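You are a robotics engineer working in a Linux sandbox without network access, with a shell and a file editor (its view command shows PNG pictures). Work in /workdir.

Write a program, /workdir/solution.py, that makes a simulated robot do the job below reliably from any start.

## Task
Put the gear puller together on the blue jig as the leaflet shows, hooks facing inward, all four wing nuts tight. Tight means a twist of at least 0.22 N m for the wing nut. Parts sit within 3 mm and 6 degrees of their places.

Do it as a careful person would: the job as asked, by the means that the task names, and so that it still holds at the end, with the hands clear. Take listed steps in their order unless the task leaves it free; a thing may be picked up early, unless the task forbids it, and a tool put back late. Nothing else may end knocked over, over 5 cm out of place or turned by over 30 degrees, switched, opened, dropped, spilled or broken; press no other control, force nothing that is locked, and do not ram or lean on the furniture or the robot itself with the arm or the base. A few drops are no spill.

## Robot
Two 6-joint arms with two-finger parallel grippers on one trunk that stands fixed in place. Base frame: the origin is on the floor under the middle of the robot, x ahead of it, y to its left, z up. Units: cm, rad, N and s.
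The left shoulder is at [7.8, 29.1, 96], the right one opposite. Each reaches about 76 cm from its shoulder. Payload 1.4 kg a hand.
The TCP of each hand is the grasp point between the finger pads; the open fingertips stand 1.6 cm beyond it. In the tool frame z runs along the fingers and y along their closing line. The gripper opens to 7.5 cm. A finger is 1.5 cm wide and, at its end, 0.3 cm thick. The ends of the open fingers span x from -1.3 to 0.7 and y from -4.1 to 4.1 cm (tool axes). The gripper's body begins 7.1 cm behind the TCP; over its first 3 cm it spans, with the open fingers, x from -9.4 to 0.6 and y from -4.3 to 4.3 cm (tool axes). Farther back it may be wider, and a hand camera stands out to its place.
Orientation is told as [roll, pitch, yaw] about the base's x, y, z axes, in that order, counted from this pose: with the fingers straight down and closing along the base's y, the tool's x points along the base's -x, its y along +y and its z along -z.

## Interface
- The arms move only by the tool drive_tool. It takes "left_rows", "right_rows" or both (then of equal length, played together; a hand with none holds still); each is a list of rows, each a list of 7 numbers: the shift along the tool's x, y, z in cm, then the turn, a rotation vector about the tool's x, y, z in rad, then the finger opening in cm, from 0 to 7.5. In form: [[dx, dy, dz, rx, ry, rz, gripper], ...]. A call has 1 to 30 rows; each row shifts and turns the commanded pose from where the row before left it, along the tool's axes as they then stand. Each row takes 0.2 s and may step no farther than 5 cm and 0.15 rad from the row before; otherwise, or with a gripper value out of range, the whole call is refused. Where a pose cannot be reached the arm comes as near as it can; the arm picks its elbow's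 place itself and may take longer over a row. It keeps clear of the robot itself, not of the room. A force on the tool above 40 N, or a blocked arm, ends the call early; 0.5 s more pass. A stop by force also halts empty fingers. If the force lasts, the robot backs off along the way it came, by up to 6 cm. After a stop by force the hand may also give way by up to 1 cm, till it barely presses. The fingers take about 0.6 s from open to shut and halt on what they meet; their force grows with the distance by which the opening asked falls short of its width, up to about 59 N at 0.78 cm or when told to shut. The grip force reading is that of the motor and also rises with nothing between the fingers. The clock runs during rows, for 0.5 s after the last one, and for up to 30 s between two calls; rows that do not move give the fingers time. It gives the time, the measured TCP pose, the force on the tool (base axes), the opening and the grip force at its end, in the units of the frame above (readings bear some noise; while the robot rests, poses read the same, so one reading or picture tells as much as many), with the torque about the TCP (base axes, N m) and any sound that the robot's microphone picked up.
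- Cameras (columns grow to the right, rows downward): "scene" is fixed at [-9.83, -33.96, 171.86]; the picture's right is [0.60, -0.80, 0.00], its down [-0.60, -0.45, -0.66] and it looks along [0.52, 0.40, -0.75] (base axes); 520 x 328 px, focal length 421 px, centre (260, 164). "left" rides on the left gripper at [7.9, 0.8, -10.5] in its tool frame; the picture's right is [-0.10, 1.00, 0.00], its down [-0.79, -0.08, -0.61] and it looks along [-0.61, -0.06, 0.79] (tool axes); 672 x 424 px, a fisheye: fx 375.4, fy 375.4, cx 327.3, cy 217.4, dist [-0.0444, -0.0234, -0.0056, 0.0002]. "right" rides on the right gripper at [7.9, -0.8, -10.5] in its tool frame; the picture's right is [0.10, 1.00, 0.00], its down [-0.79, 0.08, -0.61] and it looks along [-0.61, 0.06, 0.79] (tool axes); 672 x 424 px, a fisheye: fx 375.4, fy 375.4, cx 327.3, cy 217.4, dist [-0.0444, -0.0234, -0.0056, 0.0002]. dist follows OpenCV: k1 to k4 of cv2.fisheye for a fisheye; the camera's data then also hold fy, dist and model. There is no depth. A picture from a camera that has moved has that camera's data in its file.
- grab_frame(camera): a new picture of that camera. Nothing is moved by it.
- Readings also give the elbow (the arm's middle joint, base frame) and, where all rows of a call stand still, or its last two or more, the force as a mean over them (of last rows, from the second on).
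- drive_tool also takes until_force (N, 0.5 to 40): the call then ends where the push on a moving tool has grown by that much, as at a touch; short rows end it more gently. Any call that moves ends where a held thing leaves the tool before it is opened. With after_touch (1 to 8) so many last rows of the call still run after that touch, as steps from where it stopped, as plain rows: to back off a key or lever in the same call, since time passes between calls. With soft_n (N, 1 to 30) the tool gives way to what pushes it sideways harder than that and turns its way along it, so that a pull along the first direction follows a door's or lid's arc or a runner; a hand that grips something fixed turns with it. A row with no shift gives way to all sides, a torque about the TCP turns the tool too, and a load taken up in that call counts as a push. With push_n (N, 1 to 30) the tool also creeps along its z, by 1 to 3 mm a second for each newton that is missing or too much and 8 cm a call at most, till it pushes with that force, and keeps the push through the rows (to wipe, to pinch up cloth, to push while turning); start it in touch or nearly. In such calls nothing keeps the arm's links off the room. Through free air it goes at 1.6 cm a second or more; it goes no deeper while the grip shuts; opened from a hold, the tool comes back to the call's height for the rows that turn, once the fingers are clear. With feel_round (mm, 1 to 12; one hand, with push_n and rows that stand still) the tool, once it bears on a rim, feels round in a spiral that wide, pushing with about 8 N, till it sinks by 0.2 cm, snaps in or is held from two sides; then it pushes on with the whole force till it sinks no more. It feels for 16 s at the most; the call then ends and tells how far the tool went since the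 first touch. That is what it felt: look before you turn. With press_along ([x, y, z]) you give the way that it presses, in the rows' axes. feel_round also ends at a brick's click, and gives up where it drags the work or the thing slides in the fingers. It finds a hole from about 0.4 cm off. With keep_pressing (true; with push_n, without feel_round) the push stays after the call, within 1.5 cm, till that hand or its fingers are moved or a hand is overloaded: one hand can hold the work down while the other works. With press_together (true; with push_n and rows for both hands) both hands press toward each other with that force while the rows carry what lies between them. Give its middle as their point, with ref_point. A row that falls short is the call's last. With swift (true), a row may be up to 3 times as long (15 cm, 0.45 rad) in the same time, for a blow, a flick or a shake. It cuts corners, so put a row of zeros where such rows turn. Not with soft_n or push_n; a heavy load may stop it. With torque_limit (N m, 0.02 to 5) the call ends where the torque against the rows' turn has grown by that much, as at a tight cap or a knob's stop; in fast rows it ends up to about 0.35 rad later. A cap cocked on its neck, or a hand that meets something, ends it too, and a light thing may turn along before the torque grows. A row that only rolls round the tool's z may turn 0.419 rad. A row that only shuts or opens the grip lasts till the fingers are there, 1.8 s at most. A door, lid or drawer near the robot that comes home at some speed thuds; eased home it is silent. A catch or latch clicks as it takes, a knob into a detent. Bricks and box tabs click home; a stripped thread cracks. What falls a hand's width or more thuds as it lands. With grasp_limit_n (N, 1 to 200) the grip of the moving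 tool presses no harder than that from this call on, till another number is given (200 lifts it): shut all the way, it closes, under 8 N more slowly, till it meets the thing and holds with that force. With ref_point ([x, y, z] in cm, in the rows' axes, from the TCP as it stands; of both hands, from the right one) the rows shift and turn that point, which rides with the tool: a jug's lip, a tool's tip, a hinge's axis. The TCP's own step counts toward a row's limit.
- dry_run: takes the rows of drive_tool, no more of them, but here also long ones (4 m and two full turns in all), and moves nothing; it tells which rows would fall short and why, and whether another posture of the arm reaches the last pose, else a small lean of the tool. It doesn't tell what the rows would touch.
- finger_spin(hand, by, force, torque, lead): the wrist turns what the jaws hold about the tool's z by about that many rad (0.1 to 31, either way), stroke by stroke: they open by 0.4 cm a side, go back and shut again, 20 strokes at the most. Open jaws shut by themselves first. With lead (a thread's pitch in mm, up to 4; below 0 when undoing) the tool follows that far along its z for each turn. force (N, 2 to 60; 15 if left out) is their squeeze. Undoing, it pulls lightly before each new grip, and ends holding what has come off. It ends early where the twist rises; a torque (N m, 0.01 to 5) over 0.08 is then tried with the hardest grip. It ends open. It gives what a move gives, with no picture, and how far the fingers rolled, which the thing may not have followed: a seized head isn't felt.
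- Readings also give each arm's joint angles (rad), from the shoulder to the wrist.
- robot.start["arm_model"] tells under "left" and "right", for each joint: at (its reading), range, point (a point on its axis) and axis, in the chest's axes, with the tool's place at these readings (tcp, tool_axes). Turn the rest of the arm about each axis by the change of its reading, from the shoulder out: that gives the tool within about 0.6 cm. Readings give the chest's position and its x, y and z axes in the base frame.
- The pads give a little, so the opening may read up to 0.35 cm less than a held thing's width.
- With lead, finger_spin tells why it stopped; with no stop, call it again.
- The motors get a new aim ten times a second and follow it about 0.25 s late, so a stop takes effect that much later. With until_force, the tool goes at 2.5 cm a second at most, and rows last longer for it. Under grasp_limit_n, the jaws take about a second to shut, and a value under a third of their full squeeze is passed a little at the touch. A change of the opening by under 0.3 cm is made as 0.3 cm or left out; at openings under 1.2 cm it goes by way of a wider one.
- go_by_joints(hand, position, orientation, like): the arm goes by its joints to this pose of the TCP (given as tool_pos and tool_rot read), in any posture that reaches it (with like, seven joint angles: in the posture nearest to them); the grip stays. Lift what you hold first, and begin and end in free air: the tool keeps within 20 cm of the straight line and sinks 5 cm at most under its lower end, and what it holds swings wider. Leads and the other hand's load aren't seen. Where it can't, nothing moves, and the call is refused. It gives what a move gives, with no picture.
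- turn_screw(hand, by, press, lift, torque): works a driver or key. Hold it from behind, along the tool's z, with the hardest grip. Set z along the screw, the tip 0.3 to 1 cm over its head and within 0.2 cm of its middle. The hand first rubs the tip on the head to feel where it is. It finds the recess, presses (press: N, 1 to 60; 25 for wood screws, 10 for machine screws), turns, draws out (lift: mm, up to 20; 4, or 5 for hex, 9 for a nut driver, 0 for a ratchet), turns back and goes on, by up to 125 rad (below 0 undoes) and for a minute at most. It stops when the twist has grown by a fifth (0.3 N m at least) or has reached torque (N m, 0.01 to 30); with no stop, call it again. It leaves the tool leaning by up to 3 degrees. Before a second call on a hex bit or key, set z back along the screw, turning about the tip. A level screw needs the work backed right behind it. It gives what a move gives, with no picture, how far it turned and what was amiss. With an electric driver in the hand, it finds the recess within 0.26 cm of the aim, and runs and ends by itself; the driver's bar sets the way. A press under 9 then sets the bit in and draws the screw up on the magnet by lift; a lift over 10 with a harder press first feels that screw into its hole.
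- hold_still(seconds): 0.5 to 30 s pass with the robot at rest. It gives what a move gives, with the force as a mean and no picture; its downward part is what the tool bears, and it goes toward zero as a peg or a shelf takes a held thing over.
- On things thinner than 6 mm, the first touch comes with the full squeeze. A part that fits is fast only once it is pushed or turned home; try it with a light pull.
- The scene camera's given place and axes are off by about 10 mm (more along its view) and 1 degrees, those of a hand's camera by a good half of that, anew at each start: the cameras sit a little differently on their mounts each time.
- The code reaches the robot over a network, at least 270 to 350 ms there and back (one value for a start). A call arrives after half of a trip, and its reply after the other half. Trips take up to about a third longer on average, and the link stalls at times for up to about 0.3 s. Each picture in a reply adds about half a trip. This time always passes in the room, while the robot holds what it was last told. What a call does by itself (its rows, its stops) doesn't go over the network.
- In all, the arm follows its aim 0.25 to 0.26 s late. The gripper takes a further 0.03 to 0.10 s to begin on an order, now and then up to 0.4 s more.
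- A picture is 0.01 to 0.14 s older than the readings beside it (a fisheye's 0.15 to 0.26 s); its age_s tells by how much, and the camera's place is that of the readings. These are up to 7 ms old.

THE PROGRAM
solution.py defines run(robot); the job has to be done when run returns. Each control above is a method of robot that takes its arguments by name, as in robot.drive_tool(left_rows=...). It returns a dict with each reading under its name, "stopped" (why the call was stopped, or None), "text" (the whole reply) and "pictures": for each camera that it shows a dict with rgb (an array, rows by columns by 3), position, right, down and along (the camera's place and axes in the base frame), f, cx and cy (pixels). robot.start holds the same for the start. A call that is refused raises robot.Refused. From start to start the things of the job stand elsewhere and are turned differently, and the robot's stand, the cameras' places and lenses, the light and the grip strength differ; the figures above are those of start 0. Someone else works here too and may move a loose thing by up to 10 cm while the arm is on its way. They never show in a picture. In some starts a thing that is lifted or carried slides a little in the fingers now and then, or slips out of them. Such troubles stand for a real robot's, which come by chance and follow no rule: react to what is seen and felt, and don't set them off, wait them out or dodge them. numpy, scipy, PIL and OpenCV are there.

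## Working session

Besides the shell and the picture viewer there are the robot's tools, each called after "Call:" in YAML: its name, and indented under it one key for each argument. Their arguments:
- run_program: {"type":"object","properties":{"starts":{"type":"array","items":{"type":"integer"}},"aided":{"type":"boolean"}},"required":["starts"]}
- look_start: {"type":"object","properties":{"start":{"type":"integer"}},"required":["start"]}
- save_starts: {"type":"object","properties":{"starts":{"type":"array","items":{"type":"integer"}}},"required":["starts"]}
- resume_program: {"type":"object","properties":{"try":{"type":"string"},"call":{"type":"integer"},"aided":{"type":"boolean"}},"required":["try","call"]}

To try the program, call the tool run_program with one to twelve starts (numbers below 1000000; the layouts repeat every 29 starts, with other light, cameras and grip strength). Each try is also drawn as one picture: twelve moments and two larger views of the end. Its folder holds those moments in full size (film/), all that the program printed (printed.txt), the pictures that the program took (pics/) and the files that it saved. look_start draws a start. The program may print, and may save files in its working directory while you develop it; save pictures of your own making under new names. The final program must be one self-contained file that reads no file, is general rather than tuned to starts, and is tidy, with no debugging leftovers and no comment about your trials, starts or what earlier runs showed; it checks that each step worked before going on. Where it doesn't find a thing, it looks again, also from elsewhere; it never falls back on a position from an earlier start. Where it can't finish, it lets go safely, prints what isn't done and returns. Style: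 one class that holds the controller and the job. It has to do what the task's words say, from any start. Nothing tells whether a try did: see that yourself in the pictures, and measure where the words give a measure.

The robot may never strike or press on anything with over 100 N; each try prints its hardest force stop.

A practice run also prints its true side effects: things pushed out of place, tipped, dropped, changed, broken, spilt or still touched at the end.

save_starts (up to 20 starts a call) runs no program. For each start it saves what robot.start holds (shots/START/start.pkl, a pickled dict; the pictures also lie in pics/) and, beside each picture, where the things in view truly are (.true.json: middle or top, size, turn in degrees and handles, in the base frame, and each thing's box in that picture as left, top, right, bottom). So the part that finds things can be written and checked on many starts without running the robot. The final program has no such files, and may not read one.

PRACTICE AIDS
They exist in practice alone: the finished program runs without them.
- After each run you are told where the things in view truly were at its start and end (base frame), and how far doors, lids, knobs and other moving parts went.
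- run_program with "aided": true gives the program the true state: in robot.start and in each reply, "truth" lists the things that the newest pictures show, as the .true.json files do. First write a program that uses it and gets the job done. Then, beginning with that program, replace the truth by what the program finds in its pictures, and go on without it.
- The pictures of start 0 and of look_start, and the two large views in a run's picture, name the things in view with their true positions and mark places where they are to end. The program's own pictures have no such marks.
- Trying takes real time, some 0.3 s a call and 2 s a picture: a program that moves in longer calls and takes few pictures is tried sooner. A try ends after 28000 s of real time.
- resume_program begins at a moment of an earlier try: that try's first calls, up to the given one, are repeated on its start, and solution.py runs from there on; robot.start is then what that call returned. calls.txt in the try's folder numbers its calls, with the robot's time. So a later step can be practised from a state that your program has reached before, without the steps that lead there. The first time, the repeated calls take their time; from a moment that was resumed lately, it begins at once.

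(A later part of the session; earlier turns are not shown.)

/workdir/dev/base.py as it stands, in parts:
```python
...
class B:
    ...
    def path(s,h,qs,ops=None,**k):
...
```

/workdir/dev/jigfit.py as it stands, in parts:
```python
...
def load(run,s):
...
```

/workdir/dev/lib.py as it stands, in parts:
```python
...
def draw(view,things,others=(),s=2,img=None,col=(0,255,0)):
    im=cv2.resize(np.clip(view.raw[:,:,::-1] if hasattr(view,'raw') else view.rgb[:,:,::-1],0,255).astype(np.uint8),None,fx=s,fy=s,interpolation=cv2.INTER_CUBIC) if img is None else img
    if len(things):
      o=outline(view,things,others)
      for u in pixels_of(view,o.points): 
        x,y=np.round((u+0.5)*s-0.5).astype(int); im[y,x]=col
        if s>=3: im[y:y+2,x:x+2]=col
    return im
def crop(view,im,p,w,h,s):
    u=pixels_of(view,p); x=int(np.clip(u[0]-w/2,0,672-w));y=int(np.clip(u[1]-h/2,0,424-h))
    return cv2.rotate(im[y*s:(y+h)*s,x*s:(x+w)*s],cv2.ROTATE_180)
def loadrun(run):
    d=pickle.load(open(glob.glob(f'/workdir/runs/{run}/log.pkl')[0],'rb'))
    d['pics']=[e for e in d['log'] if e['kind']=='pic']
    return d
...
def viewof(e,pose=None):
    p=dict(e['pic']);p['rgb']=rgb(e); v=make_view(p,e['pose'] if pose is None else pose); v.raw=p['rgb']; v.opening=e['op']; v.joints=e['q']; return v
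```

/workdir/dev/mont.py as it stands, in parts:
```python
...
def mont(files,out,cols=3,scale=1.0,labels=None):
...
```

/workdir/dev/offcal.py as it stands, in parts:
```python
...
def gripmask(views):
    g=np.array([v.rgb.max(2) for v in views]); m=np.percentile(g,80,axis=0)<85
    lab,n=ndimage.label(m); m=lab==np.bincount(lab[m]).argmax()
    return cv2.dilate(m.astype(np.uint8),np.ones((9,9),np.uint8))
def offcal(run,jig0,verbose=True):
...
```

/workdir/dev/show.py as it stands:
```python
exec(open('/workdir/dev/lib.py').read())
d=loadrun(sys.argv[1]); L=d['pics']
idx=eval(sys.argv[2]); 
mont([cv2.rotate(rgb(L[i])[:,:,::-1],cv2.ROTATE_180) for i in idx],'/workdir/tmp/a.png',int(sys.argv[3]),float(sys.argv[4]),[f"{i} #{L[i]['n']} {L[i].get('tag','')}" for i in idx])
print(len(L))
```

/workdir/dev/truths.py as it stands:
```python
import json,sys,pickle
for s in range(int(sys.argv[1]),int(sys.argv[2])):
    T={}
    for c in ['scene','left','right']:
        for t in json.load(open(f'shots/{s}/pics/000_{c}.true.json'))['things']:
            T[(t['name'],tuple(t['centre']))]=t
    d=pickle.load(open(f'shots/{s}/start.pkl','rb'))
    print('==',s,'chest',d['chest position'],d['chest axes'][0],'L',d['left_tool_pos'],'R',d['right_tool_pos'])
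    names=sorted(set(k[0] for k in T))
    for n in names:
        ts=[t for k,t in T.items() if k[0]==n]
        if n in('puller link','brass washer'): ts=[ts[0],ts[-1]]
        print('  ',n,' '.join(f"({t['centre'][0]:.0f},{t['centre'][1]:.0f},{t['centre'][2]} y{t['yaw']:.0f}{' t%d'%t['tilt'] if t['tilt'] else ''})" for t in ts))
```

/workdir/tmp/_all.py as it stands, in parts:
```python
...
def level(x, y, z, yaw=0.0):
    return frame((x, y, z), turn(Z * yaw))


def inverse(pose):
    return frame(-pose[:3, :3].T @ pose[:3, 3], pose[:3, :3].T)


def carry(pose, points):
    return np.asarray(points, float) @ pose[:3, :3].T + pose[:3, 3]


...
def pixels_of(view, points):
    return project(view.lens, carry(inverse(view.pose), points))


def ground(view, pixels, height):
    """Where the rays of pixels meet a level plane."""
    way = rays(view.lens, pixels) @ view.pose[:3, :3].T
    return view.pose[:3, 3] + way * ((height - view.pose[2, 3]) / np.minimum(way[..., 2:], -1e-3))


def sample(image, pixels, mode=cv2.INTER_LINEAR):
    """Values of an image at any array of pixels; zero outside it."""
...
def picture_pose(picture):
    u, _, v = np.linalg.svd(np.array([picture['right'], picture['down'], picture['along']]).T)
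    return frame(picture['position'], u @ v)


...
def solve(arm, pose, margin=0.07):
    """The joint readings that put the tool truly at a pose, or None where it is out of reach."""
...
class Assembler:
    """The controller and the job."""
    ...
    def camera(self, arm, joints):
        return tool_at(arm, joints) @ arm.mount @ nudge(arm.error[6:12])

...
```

View /workdir/tmp/b.png

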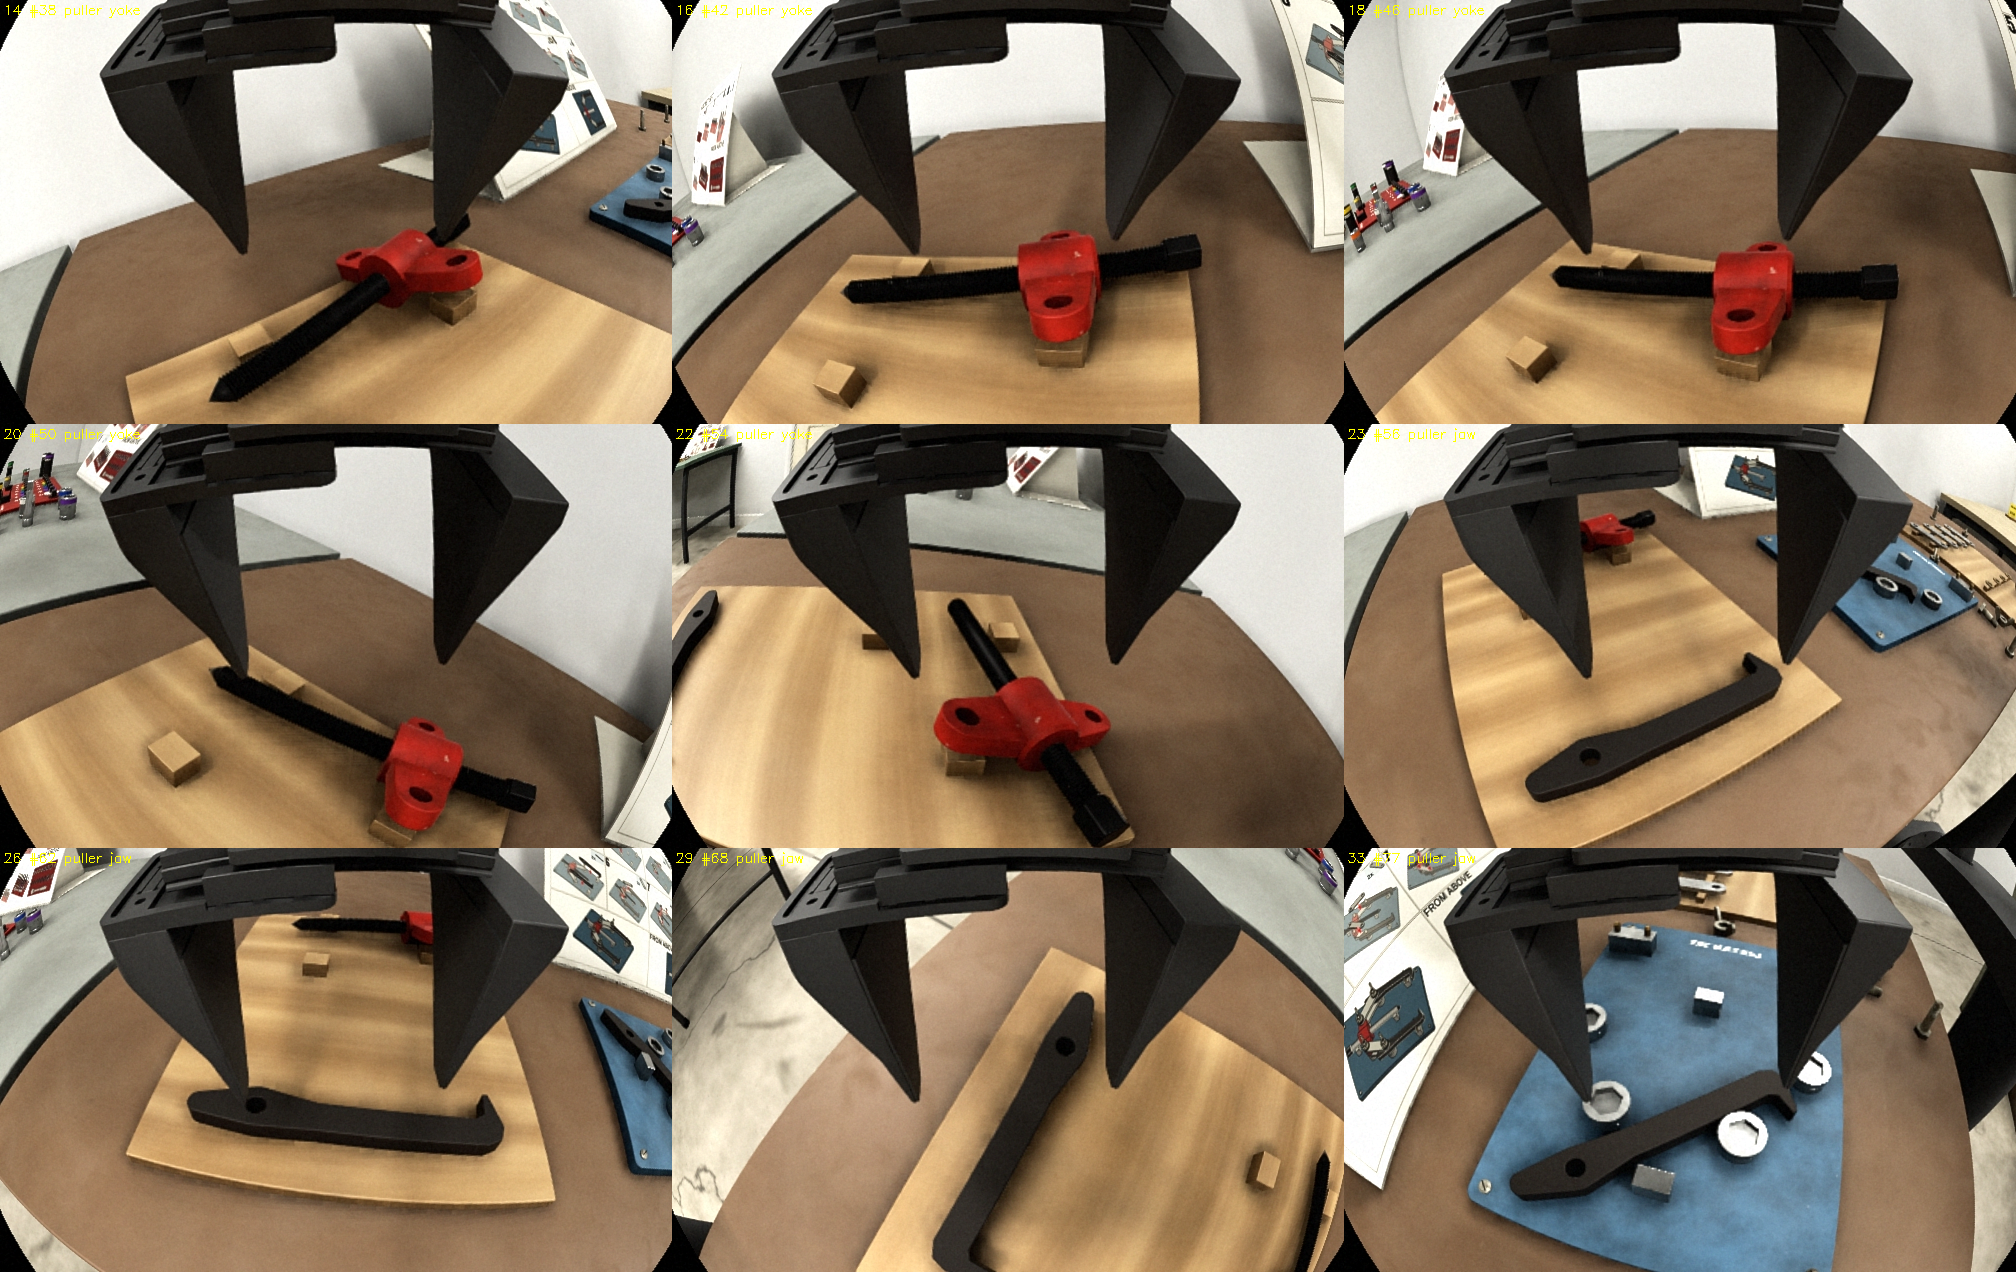

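View /workdir/tmp/a.png

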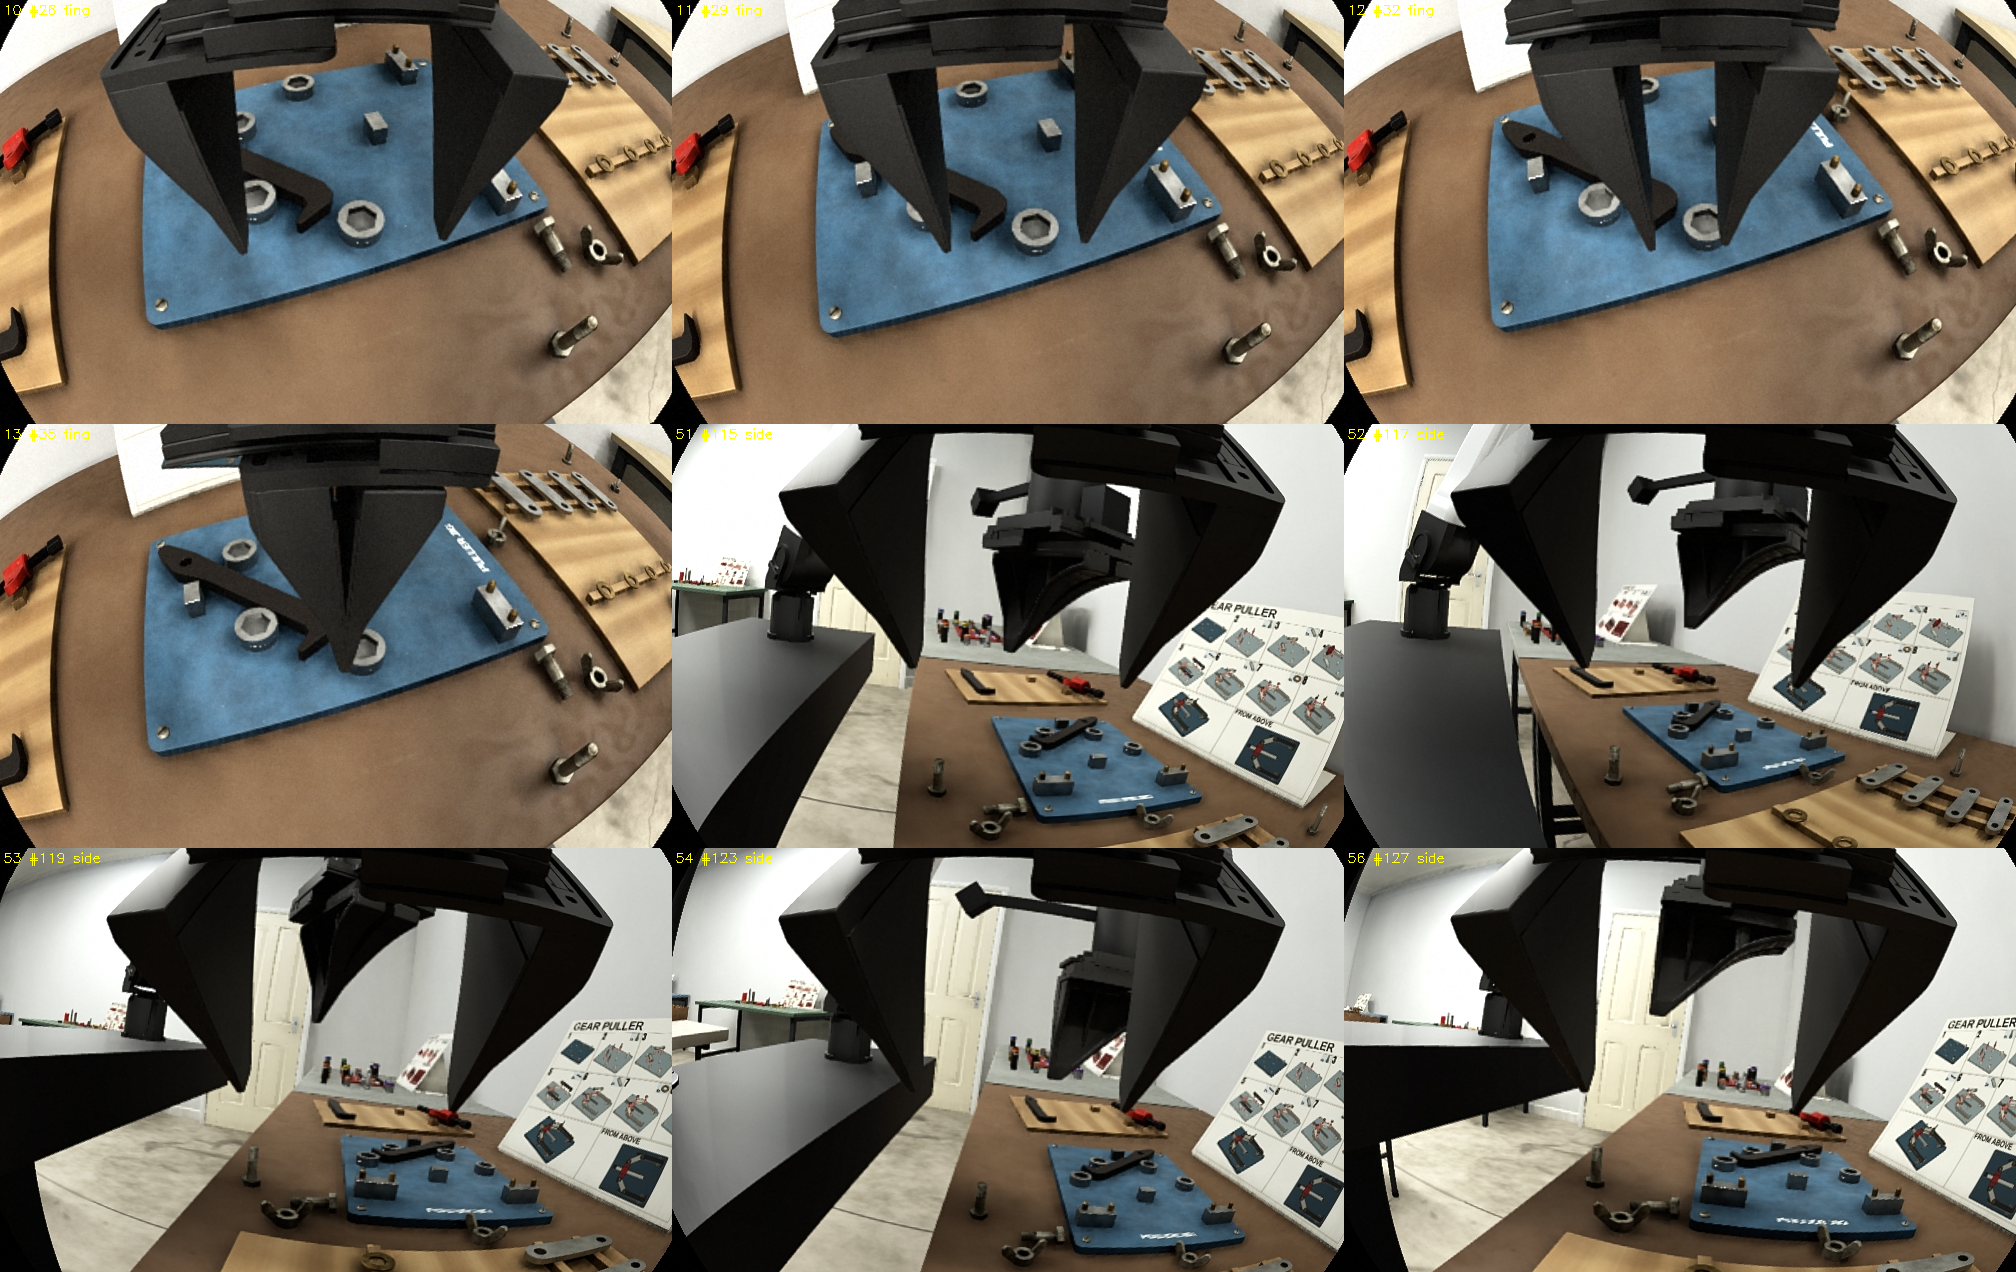

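```bash
cd /workdir; cat runs/009_start13/pics/006_right.json; head -20 runs/009_start13/calls.txt | cut -c1-200; cat > tmp/t1.py <<'E'
exec(open('/workdir/dev/offcal.py').read())
for run,j0 in (('008_start19',(42.1,30)),('008_start4',(47.1,25))):
    t=time.time(); j,P=offcal(run,j0); print(time.time()-t, [round(e.get('match',0),2) for e in P]); print(j.arms[0].error)
    pickle.dump((j.arms[0].error,j.arms[1].error,j.jig.pose),open(f'/workdir/tmp/cal_{run}.pkl','wb'))
E
python3 tmp/t1.py
```

```text
{"position": [28.26, 9.79, 99.64], "right": [0.6161, 0.7876, -0.0101], "down": [0.5911, -0.4539, 0.6668], "along": [0.5205, -0.4168, -0.7452], "f": 375.4, "cx": 327.3, "cy": 217.4, "fy": 375.4, "dist": [-0.0444, -0.0234, -0.0056, 0.0002], "model": "fisheye", "age_s": 0.21}1 1.0 s go_by_joints
2 2.0 s go_by_joints
3 5.5 s drive_tool
4 9.6 s drive_tool
5 10.0 s grab_frame
6 12.2 s drive_tool
7 12.6 s grab_frame
8 14.6 s drive_tool
9 15.0 s grab_frame
10 17.2 s drive_tool
11 17.6 s grab_frame
12 20.5 s drive_tool
13 20.8 s grab_frame
14 23.6 s drive_tool
15 24.0 s grab_frame
16 26.1 s drive_tool
17 26.4 s grab_frame
18 28.6 s drive_tool
19 29.0 s grab_frame
20 31.0 s drive_tool
008_start19 36 rms [0.093 0.063 0.048 0.003 0.002 0.002] [41.21  30.181] 0.007142617962925548
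5.644730806350708 [0.9, 0.89, 0.88, 0.86, 0.88, 0.87, 0.85, 0.86, 0.87, 0.85, 0.82, 0, 0, 0, 0.75, 0.77, 0.8, 0.79, 0.69, 0.69, 0.7, 0, 0.69, 0.68, 0.66, 0.75, 0, 0, 0, 0, 0, 0, 0.85, 0.9, 0, 0, 0, 0, 0, 0, 0, 0, 0, 0, 0.86, 0.86, 0.82, 0.77, 0.78, 0.82, 0.8, 0, 0, 0, 0.87, 0.85, 0, 0, 0.83, 0.81, 0.81, 0.29, 0.27, 0.29, 0.3, 0.32, 0.3]
[ 0.     0.016  0.006  0.022  0.031  0.067  0.298  0.455  0.893 -0.005  0.007 -0.002 -0.    -0.    -0.278  0.    -0.019 -0.   ]
008_start4 28 rms [0.048 0.049 0.043 0.002 0.002 0.002] [47.082 24.451] -0.0021606987292703563
4.9822611808776855 [0.9, 0.9, 0.89, 0.91, 0.91, 0.9, 0.91, 0.88, 0.91, 0.85, 0.93, 0, 0, 0, 0.88, 0, 0, 0, 0, 0, 0, 0, 0, 0.87, 0.86, 0.83, 0.92, 0, 0, 0, 0, 0, 0.83, 0.85, 0.87, 0.89, 0.88, 0.89, 0.9, 0.88, 0.9, 0, 0, 0, 0, 0, 0, 0, 0.89, 0.85, 0.88, 0.24, 0.24, 0.3, 0.24, 0.27, 0.29]
[-0.     0.02   0.009 -0.019 -0.022  0.065 -0.025  0.124 -0.298 -0.001 -0.    -0.005  0.     0.    -0.023  0.004 -0.023  0.   ]
```

```bash
cd /workdir; cat >> dev/offcal.py <<'E'
def cached(run):
    d=loadrun(run); j=Assembler(Item(start=d['start'])); A={a.name:a for a in j.arms}
    j.arms[0].error,j.arms[1].error,j.jig.pose=pickle.load(open(f'/workdir/tmp/cal_{run}.pkl','rb'))
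    P=d['pics']
    for e in P: e['v']=viewof(e); e['v'].pose=j.camera(A[e['h']],e['q'])
    for h in A:
        vs=[e['v'] for e in P if e['h']==h and e['op']>7.3 and e.get('tag')!='side']
        if len(vs)>4:
            m=gripmask(vs)
            for v in vs: v.usable[m>0]=0
    return j,P,d
def ortho(v,T,w,h,s=40,gain=1,grid=True):
    xs=(np.arange(int(w*s))+.5)/s-w/2; ys=h/2-(np.arange(int(h*s))+.5)/s
    p=np.stack([*np.meshgrid(xs,ys),np.zeros((len(ys),len(xs)))],-1)
    im=sample(v.raw,pixels_of(v,carry(T,p)),cv2.INTER_CUBIC)[:,:,::-1].astype(float)
    im=np.ascontiguousarray(np.clip(255*(im/255)**(1/gain),0,255).astype(np.uint8))
    if grid:
      for x in range(-int(w/2),int(w/2)+1):
        for y in range(-int(h/2),int(h/2)+1):
            cv2.circle(im,(int((x+w/2)*s),int((h/2-y)*s)),3 if x==y==0 else 1,(0,255,0),-1)
    return im
E
cat > tmp/t1.py <<'E'
exec(open('/workdir/dev/offcal.py').read())
j,P,d=cached('008_start4')
r=np.radians
ims=[ortho(P[i]['v'],level(47.2,32.7,76.2,r(-48+90)),20,6,45,1.8) for i in (33,35,38)]
ims+=[ortho(P[i]['v'],level(36.3,60.2,76.1,r(-172+90)),20,6,45,1.8) for i in (26,)]
ims+=[ortho(P[i]['v'],level(53.4,1.7,76.15,0),20,6,45,1.2) for i in (42,44)]
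ims+=[ortho(P[i]['v'],level(37.8,-1.2,75.9,r(90)),10,3,90,1.2) for i in (47,49)]
mont(ims,'/workdir/tmp/a.png',2,1)
E
python3 tmp/t1.py
```

```text
(no output)
```

View /workdir/tmp/a.png

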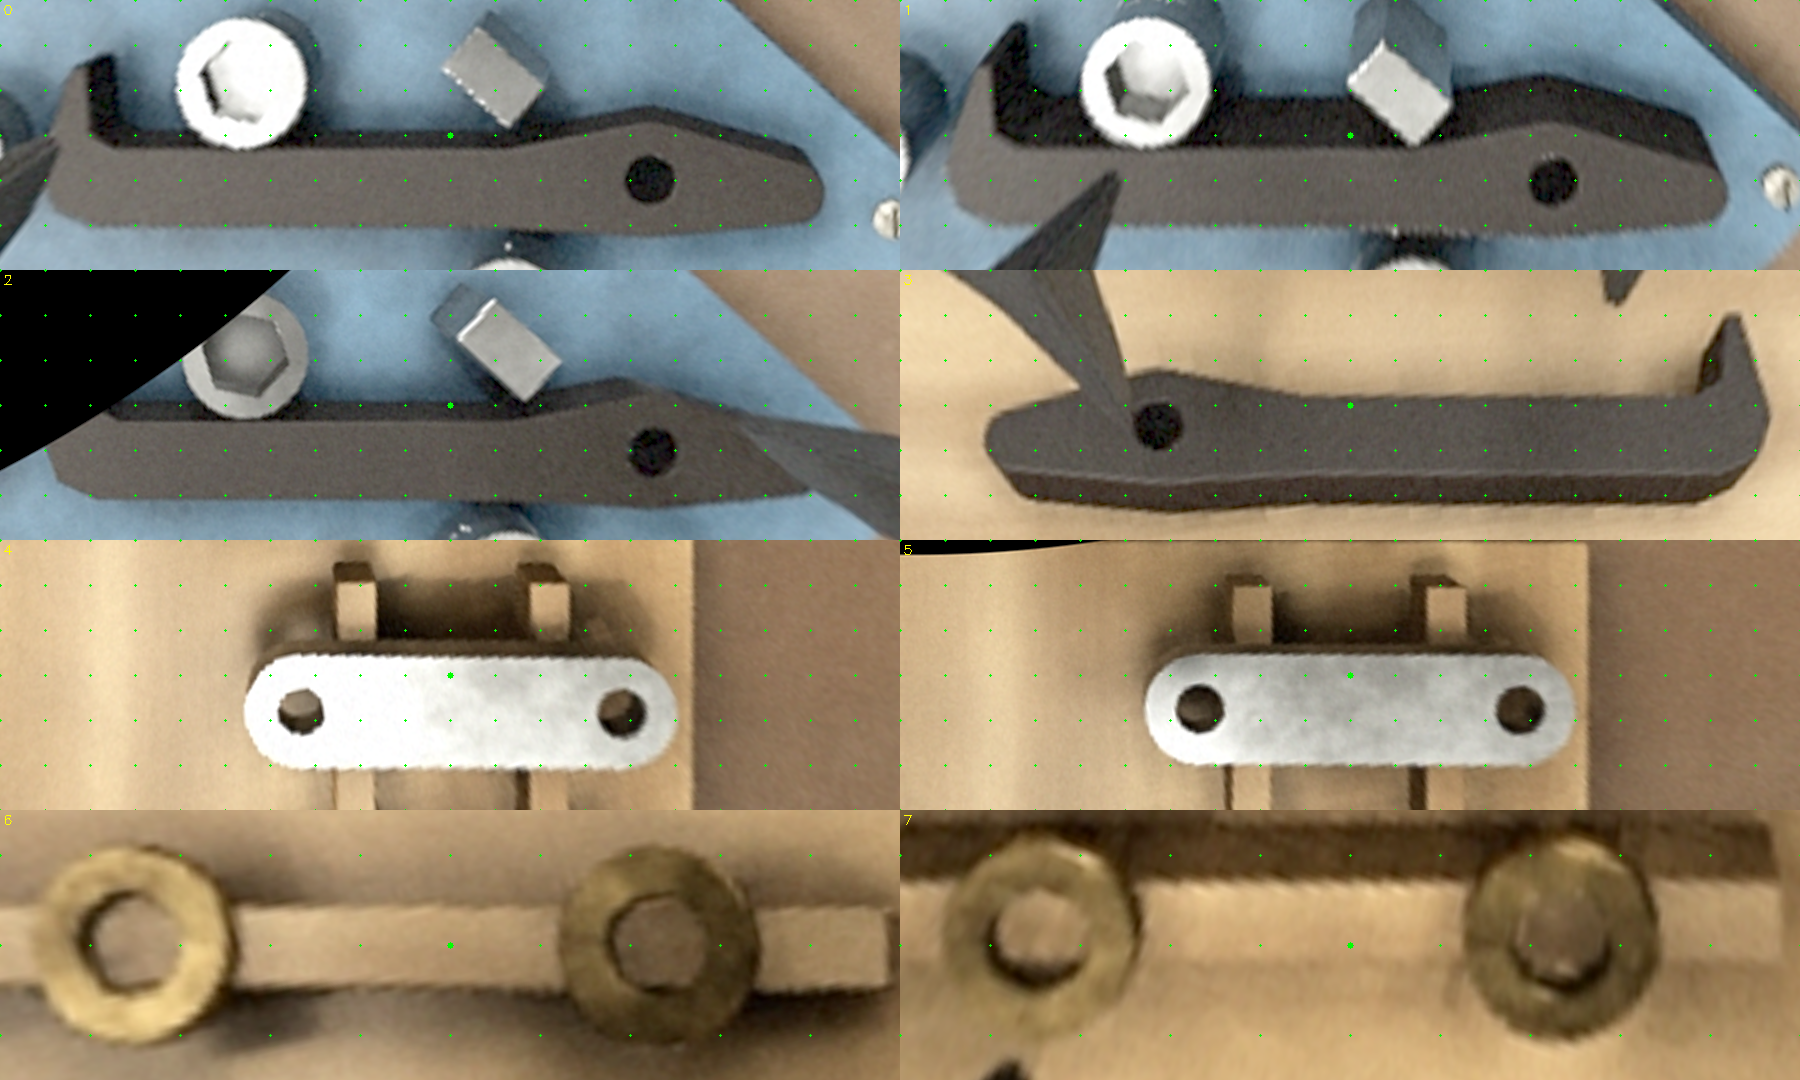

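```bash
cd /workdir; cat >> dev/offcal.py <<'E'
import json,os
def fromfolder(run,start):
    """log.pkl for a run that has only pictures"""
    st=pickle.load(open(f'/workdir/shots/{start}/start.pkl','rb')); j=Assembler(Item(start=st)); A={a.name:a for a in j.arms}; log=[]
    for f in sorted(glob.glob(f'/workdir/runs/{run}/pics/*.json')):
        n,h=os.path.basename(f)[:-5].split('_')
        if n=='000': continue
        p=json.load(open(f)); p['rgb']=cv2.imencode('.png',cv2.imread(f[:-4]+'png')[:,:,::-1])[1]
        pose=picture_pose(p); q=solve(A[h],pose@inverse(A[h].mount),-0.05)
        if q is not None: log.append(dict(kind='pic',n=int(n),h=h,pic=p,q=q,op=7.5,pose=pose))
    return dict(start=st,log=log)
E
cat > tmp/t1.py <<'E'
exec(open('/workdir/dev/offcal.py').read())
for run,s in (('009_start13',13),('009_start5',5)):
    d=fromfolder(run,s); L=d['log']
    print([(i,e['n'],e['h'][0]) for i,e in enumerate(L)])
    k=[i for i,e in enumerate(L) if e['h']=='left']
    for e in L[:10]+[L[i] for i in k]: e['tag']='jig'
    for e,op in zip(L[k[0]-4:k[0]] if k else [],(7.5,5,2.5,0)): e['op']=op; e['tag']='fing'
    pickle.dump(d,open(f'/workdir/runs/{run}/log.pkl','wb'))
    T=d['start'].get('truth')
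    link=max([t['centre'] for c in ('scene','left','right') for t in json.load(open(f'shots/{s}/pics/000_{c}.true.json'))['things'] if t['name']=='puller link'],key=lambda c:c[1])
    j,P=offcal(run,(link[0]-6.3,link[1]+23.3))
    pickle.dump((j.arms[0].error,j.arms[1].error,j.jig.pose),open(f'/workdir/tmp/cal_{run}.pkl','wb'))
E
python3 tmp/t1.py; python3 dev/truths.py 13 14;python3 dev/truths.py 5 6; python3 dev/show.py 009_start13 "range(10,40,2)" 4 0.7
```

```text
[(0, 6, 'r'), (1, 9, 'r'), (2, 11, 'r'), (3, 13, 'r'), (4, 16, 'r'), (5, 19, 'r'), (6, 21, 'r'), (7, 23, 'r'), (8, 26, 'r'), (9, 28, 'r'), (10, 32, 'r'), (11, 34, 'r'), (12, 37, 'r'), (13, 39, 'r'), (14, 42, 'r'), (15, 44, 'r'), (16, 46, 'r'), (17, 49, 'r'), (18, 52, 'r'), (19, 55, 'r'), (20, 57, 'r'), (21, 60, 'r'), (22, 62, 'r'), (23, 65, 'r'), (24, 67, 'r'), (25, 70, 'r'), (26, 72, 'r'), (27, 75, 'r'), (28, 77, 'r'), (29, 80, 'r'), (30, 82, 'r'), (31, 85, 'r'), (32, 87, 'r'), (33, 89, 'r'), (34, 92, 'r'), (35, 94, 'r'), (36, 97, 'r'), (37, 99, 'r'), (38, 103, 'r'), (39, 106, 'r'), (40, 110, 'r'), (41, 113, 'r'), (42, 119, 'l'), (43, 121, 'l'), (44, 123, 'l'), (45, 125, 'l'), (46, 128, 'l'), (47, 130, 'l'), (48, 132, 'l'), (49, 135, 'l'), (50, 137, 'l'), (51, 139, 'l'), (52, 144, 'r'), (53, 146, 'r'), (54, 149, 'r')]
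009_start13 23 rms [0.067 0.077 0.06  0.003 0.003 0.003] [41.266  0.719] 0.024236593763479426
[(0, 6, 'r'), (1, 9, 'r'), (2, 11, 'r'), (3, 14, 'r'), (4, 16, 'r'), (5, 19, 'r'), (6, 21, 'r'), (7, 24, 'r'), (8, 26, 'r'), (9, 28, 'r'), (10, 33, 'r'), (11, 35, 'r'), (12, 38, 'r'), (13, 40, 'r'), (14, 43, 'r'), (15, 45, 'r'), (16, 48, 'r'), (17, 50, 'r'), (18, 53, 'r'), (19, 55, 'r'), (20, 58, 'r'), (21, 60, 'r'), (22, 63, 'r'), (23, 65, 'r'), (24, 69, 'r'), (25, 72, 'r'), (26, 76, 'r'), (27, 80, 'r'), (28, 86, 'l'), (29, 88, 'l'), (30, 90, 'l'), (31, 93, 'l'), (32, 95, 'l'), (33, 97, 'l'), (34, 100, 'l'), (35, 102, 'l'), (36, 104, 'l'), (37, 107, 'l'), (38, 112, 'r'), (39, 114, 'r'), (40, 116, 'r')]
009_start5 28 rms [0.063 0.071 0.059 0.003 0.003 0.002] [46.842 -4.556] 0.013579840307698607
== 13 chest [0.01, -0.0, 95.99] [1.0, 0.0, 0.0] L [27.09, -1.09, 97.06] R [28.42, -36.71, 96.57]
   brass washer (33,-23,75.8 y-90) (33,-41,75.8 y-90)
   link bolt (39,-48,74.7 y4 t97) (32,-50,76.0 y177) (41,-50,76.0 y-165) (36,-55,76.0 y-6)
   puller jaw (31,36,75.5 y177 t180) (39,35,75.5 y-3)
   puller link (48,-23,75.9 y0) (48,-41,75.9 y0)
   puller yoke (40,12,76.7 y-54)
   wing nut (23,-10,75.1 y39)
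== 5 chest [0.01, -0.01, 96.0] [1.0, -0.0004, 0.0] L [27.55, 0.92, 96.91] R [30.65, -24.98, 96.55]
   brass washer (38,-28,75.8 y-90) (38,-46,75.8 y-90)
   link bolt (26,-28,76.0 y17) (37,-54,76.0 y-154) (26,-48,76.0 y-40) (51,-22,76.0 y14)
   puller jaw (33,28,75.5 y-177 t180) (32,3,74.6 y-11)
   puller link (53,-28,75.9 y0) (53,-46,75.9 y0)
   puller yoke (48,24,76.6 y147)
   wing nut (59,-21,75.1 y-35 t2)
55
```

View /workdir/tmp/a.png

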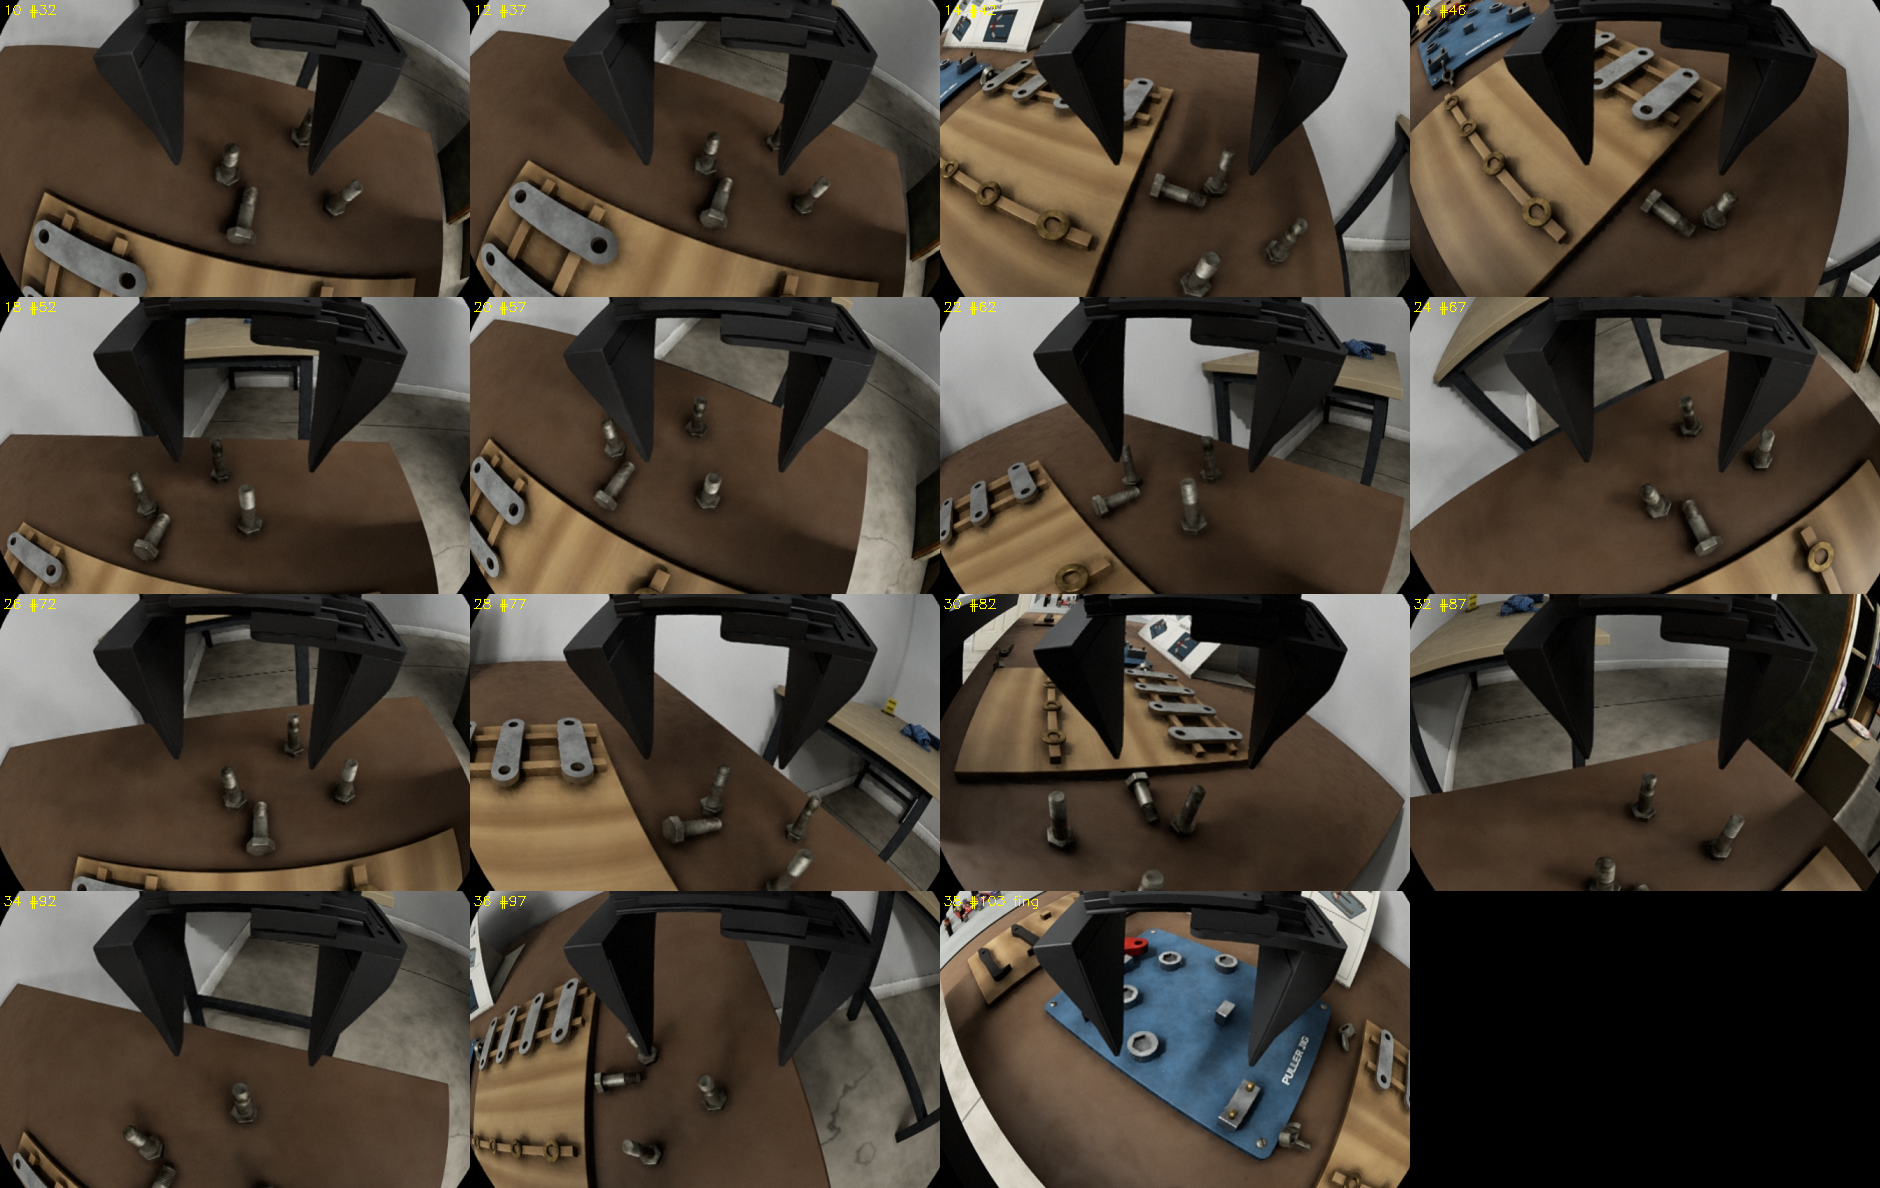

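```bash
cd /workdir; cat > tmp/t1.py <<'E'
exec(open('/workdir/dev/offcal.py').read())
def zoom(v,p,w=90,s=4,g=1.6):
    im=cv2.resize(v.raw[:,:,::-1],None,fx=s,fy=s,interpolation=cv2.INTER_CUBIC)
    return (255*(crop(v,im,np.array(p),w,w,s)/255)**(1/g)).astype(np.uint8)
j,P,d=cached('009_start13')
ims=[zoom(P[i]['v'],(39.5,-48.5,75)) for i in (14,22,28,30,36)]+[zoom(P[i]['v'],(32,-50,76)) for i in (18,22,30,14,16)]
j,P,d=cached('009_start5')
print([(t['name'],t['centre'],t['yaw']) for c in ('scene','right') for t in json.load(open(f'shots/5/pics/000_{c}.true.json'))['things'] if 'nut' in t['name']])
mont(ims,'/workdir/tmp/b.png',5,1)
E
python3 tmp/t1.py;  python3 dev/show.py 009_start5 "range(10,24)" 5 0.55
```

```text
[('wing nut', [58.6, -20.6, 75.1], -35.0), ('wing nut', [58.6, -20.6, 75.1], -35.0)]
41
```

View /workdir/tmp/b.png

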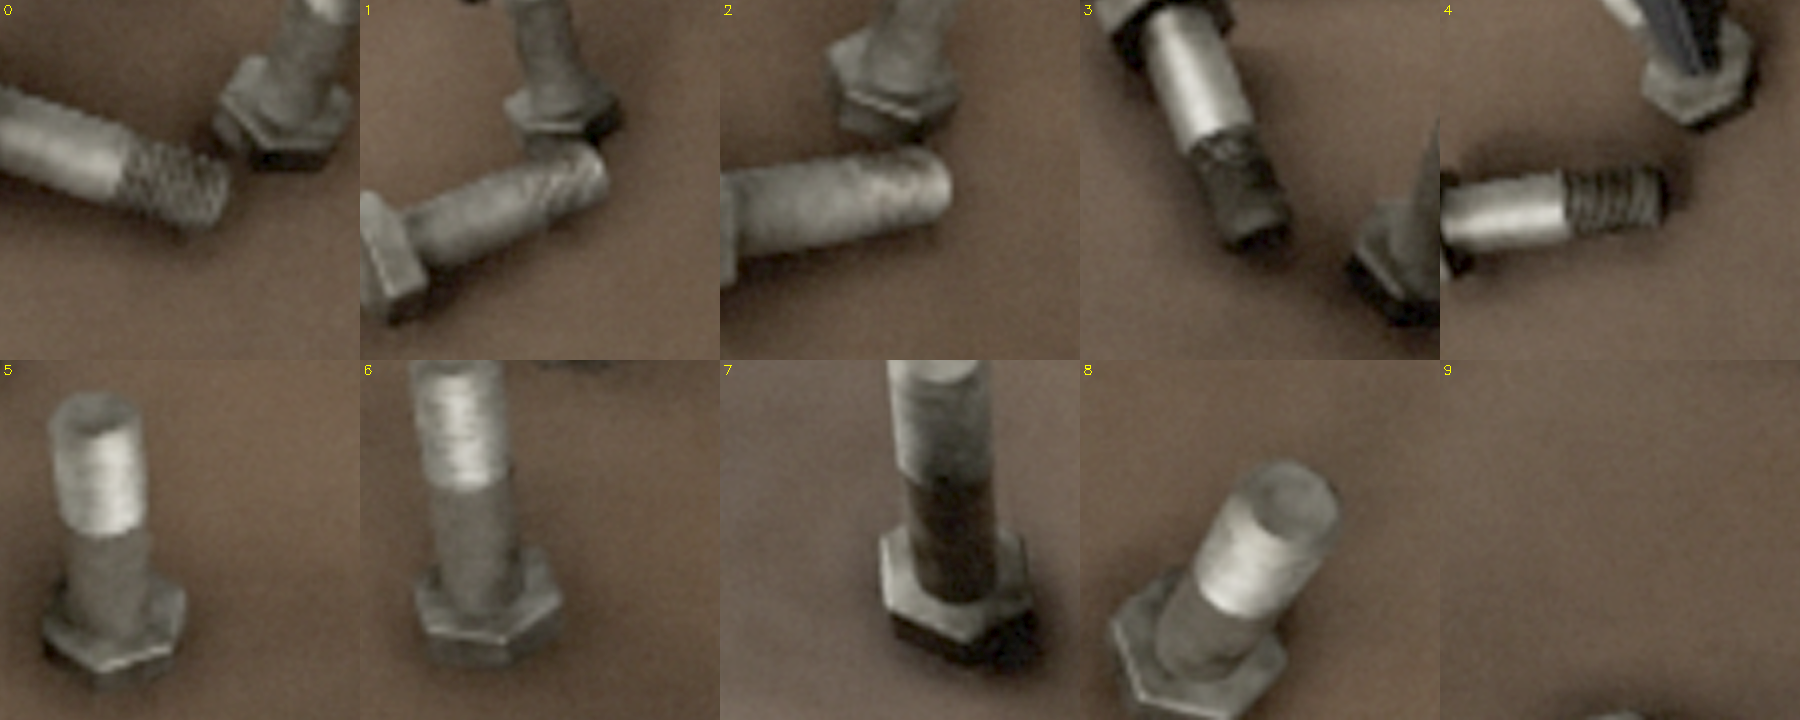

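View /workdir/tmp/a.png

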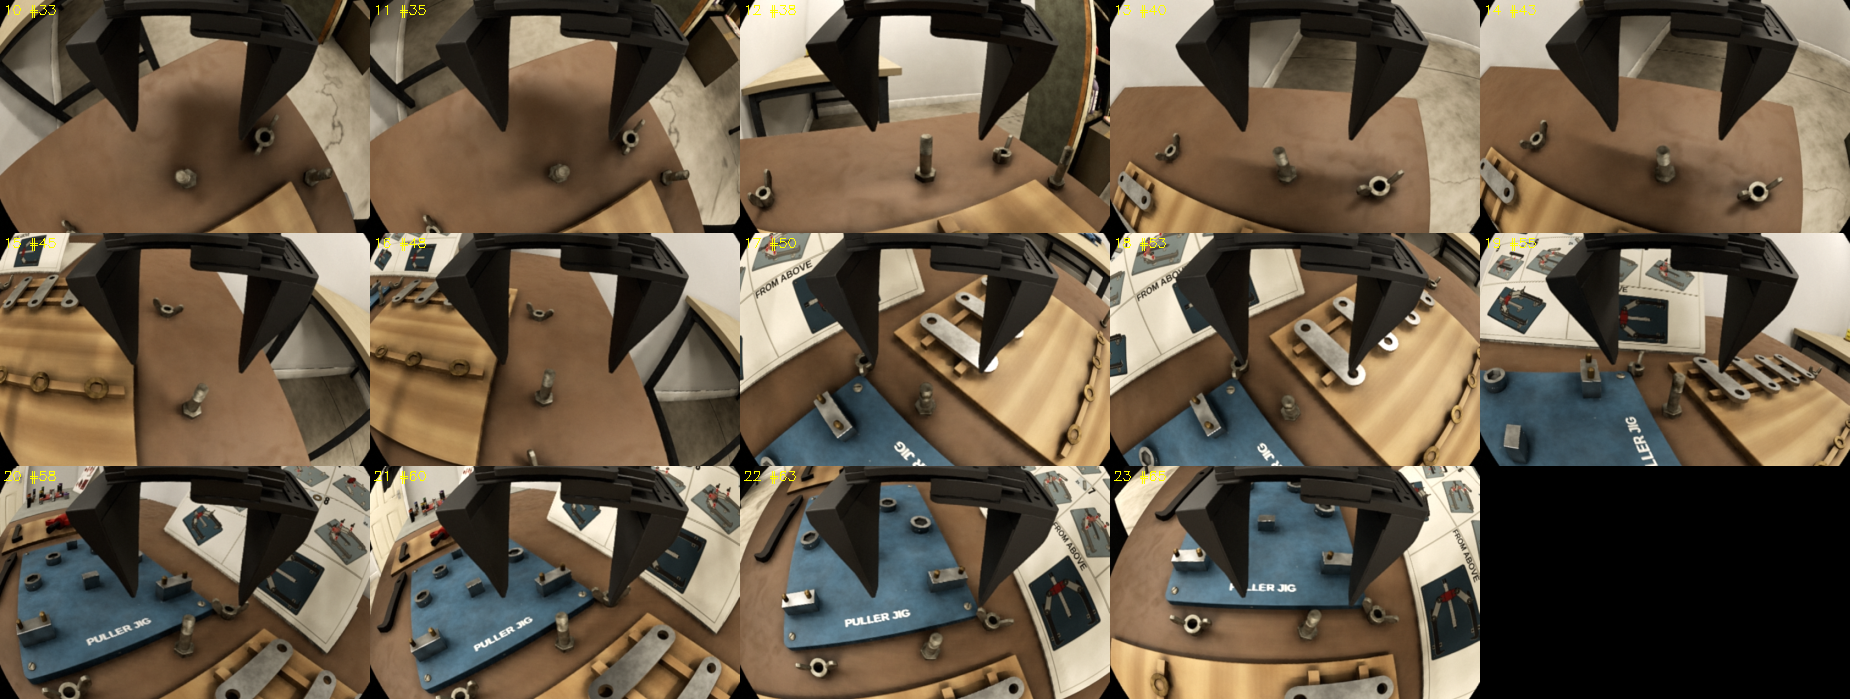

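```bash
cd /workdir; cat >> dev/offcal.py <<'E'
def zoom(v,p,w=90,s=4,g=1.6,things=(),others=(),h=None):
    im=cv2.resize(v.raw[:,:,::-1],None,fx=s,fy=s,interpolation=cv2.INTER_CUBIC)
    im=(255*(im/255)**(1/g)).astype(np.uint8)
    if len(things): im=draw(v,things,others,s,im)
    return crop(v,im,np.array(p,float),w,h or w,s)
def unrot(x,y,sc=1): return np.array([671-x/sc,423-y/sc])
E
cat > tmp/t1.py <<'E'
exec(open('/workdir/dev/offcal.py').read())
j,P,d=cached('009_start5')
a=ground(P[13]['v'],unrot(1380-1110,187,.55),74.8); b=ground(P[23]['v'],unrot(1192-1110,622-466,.55),74.8);c=ground(P[15]['v'],unrot(168,312-233,.55),74.8)
print(a,b,c)
ims=[zoom(P[i]['v'],a,100,3) for i in (10,12,13,14)]+[zoom(P[i]['v'],b,100,3) for i in (22,23)]+[zoom(P[i]['v'],c,100,3) for i in (12,15)]
j,P,d=cached('008_start4')
a=ground(P[53]['v'],unrot(288,1215-848),74.6);print(a)
ims+=[zoom(P[i]['v'],a,100,3) for i in (10,51,53,56)]
mont(ims,'/workdir/tmp/b.png',6,1)
j,P,d=cached('008_start19')
ims=[zoom(P[i]['v'],(28.4,41.5,76.5),300,2,1.4,h=200) for i in range(14,23)]
mont(ims,'/workdir/tmp/a.png',3,1)
E
python3 tmp/t1.py
```

```text
[ 28.837 -53.946  74.8  ] [ 40.338 -21.025  74.8  ] [ 51.741 -52.924  74.8  ]
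[31.043  7.452 74.6  ]
```

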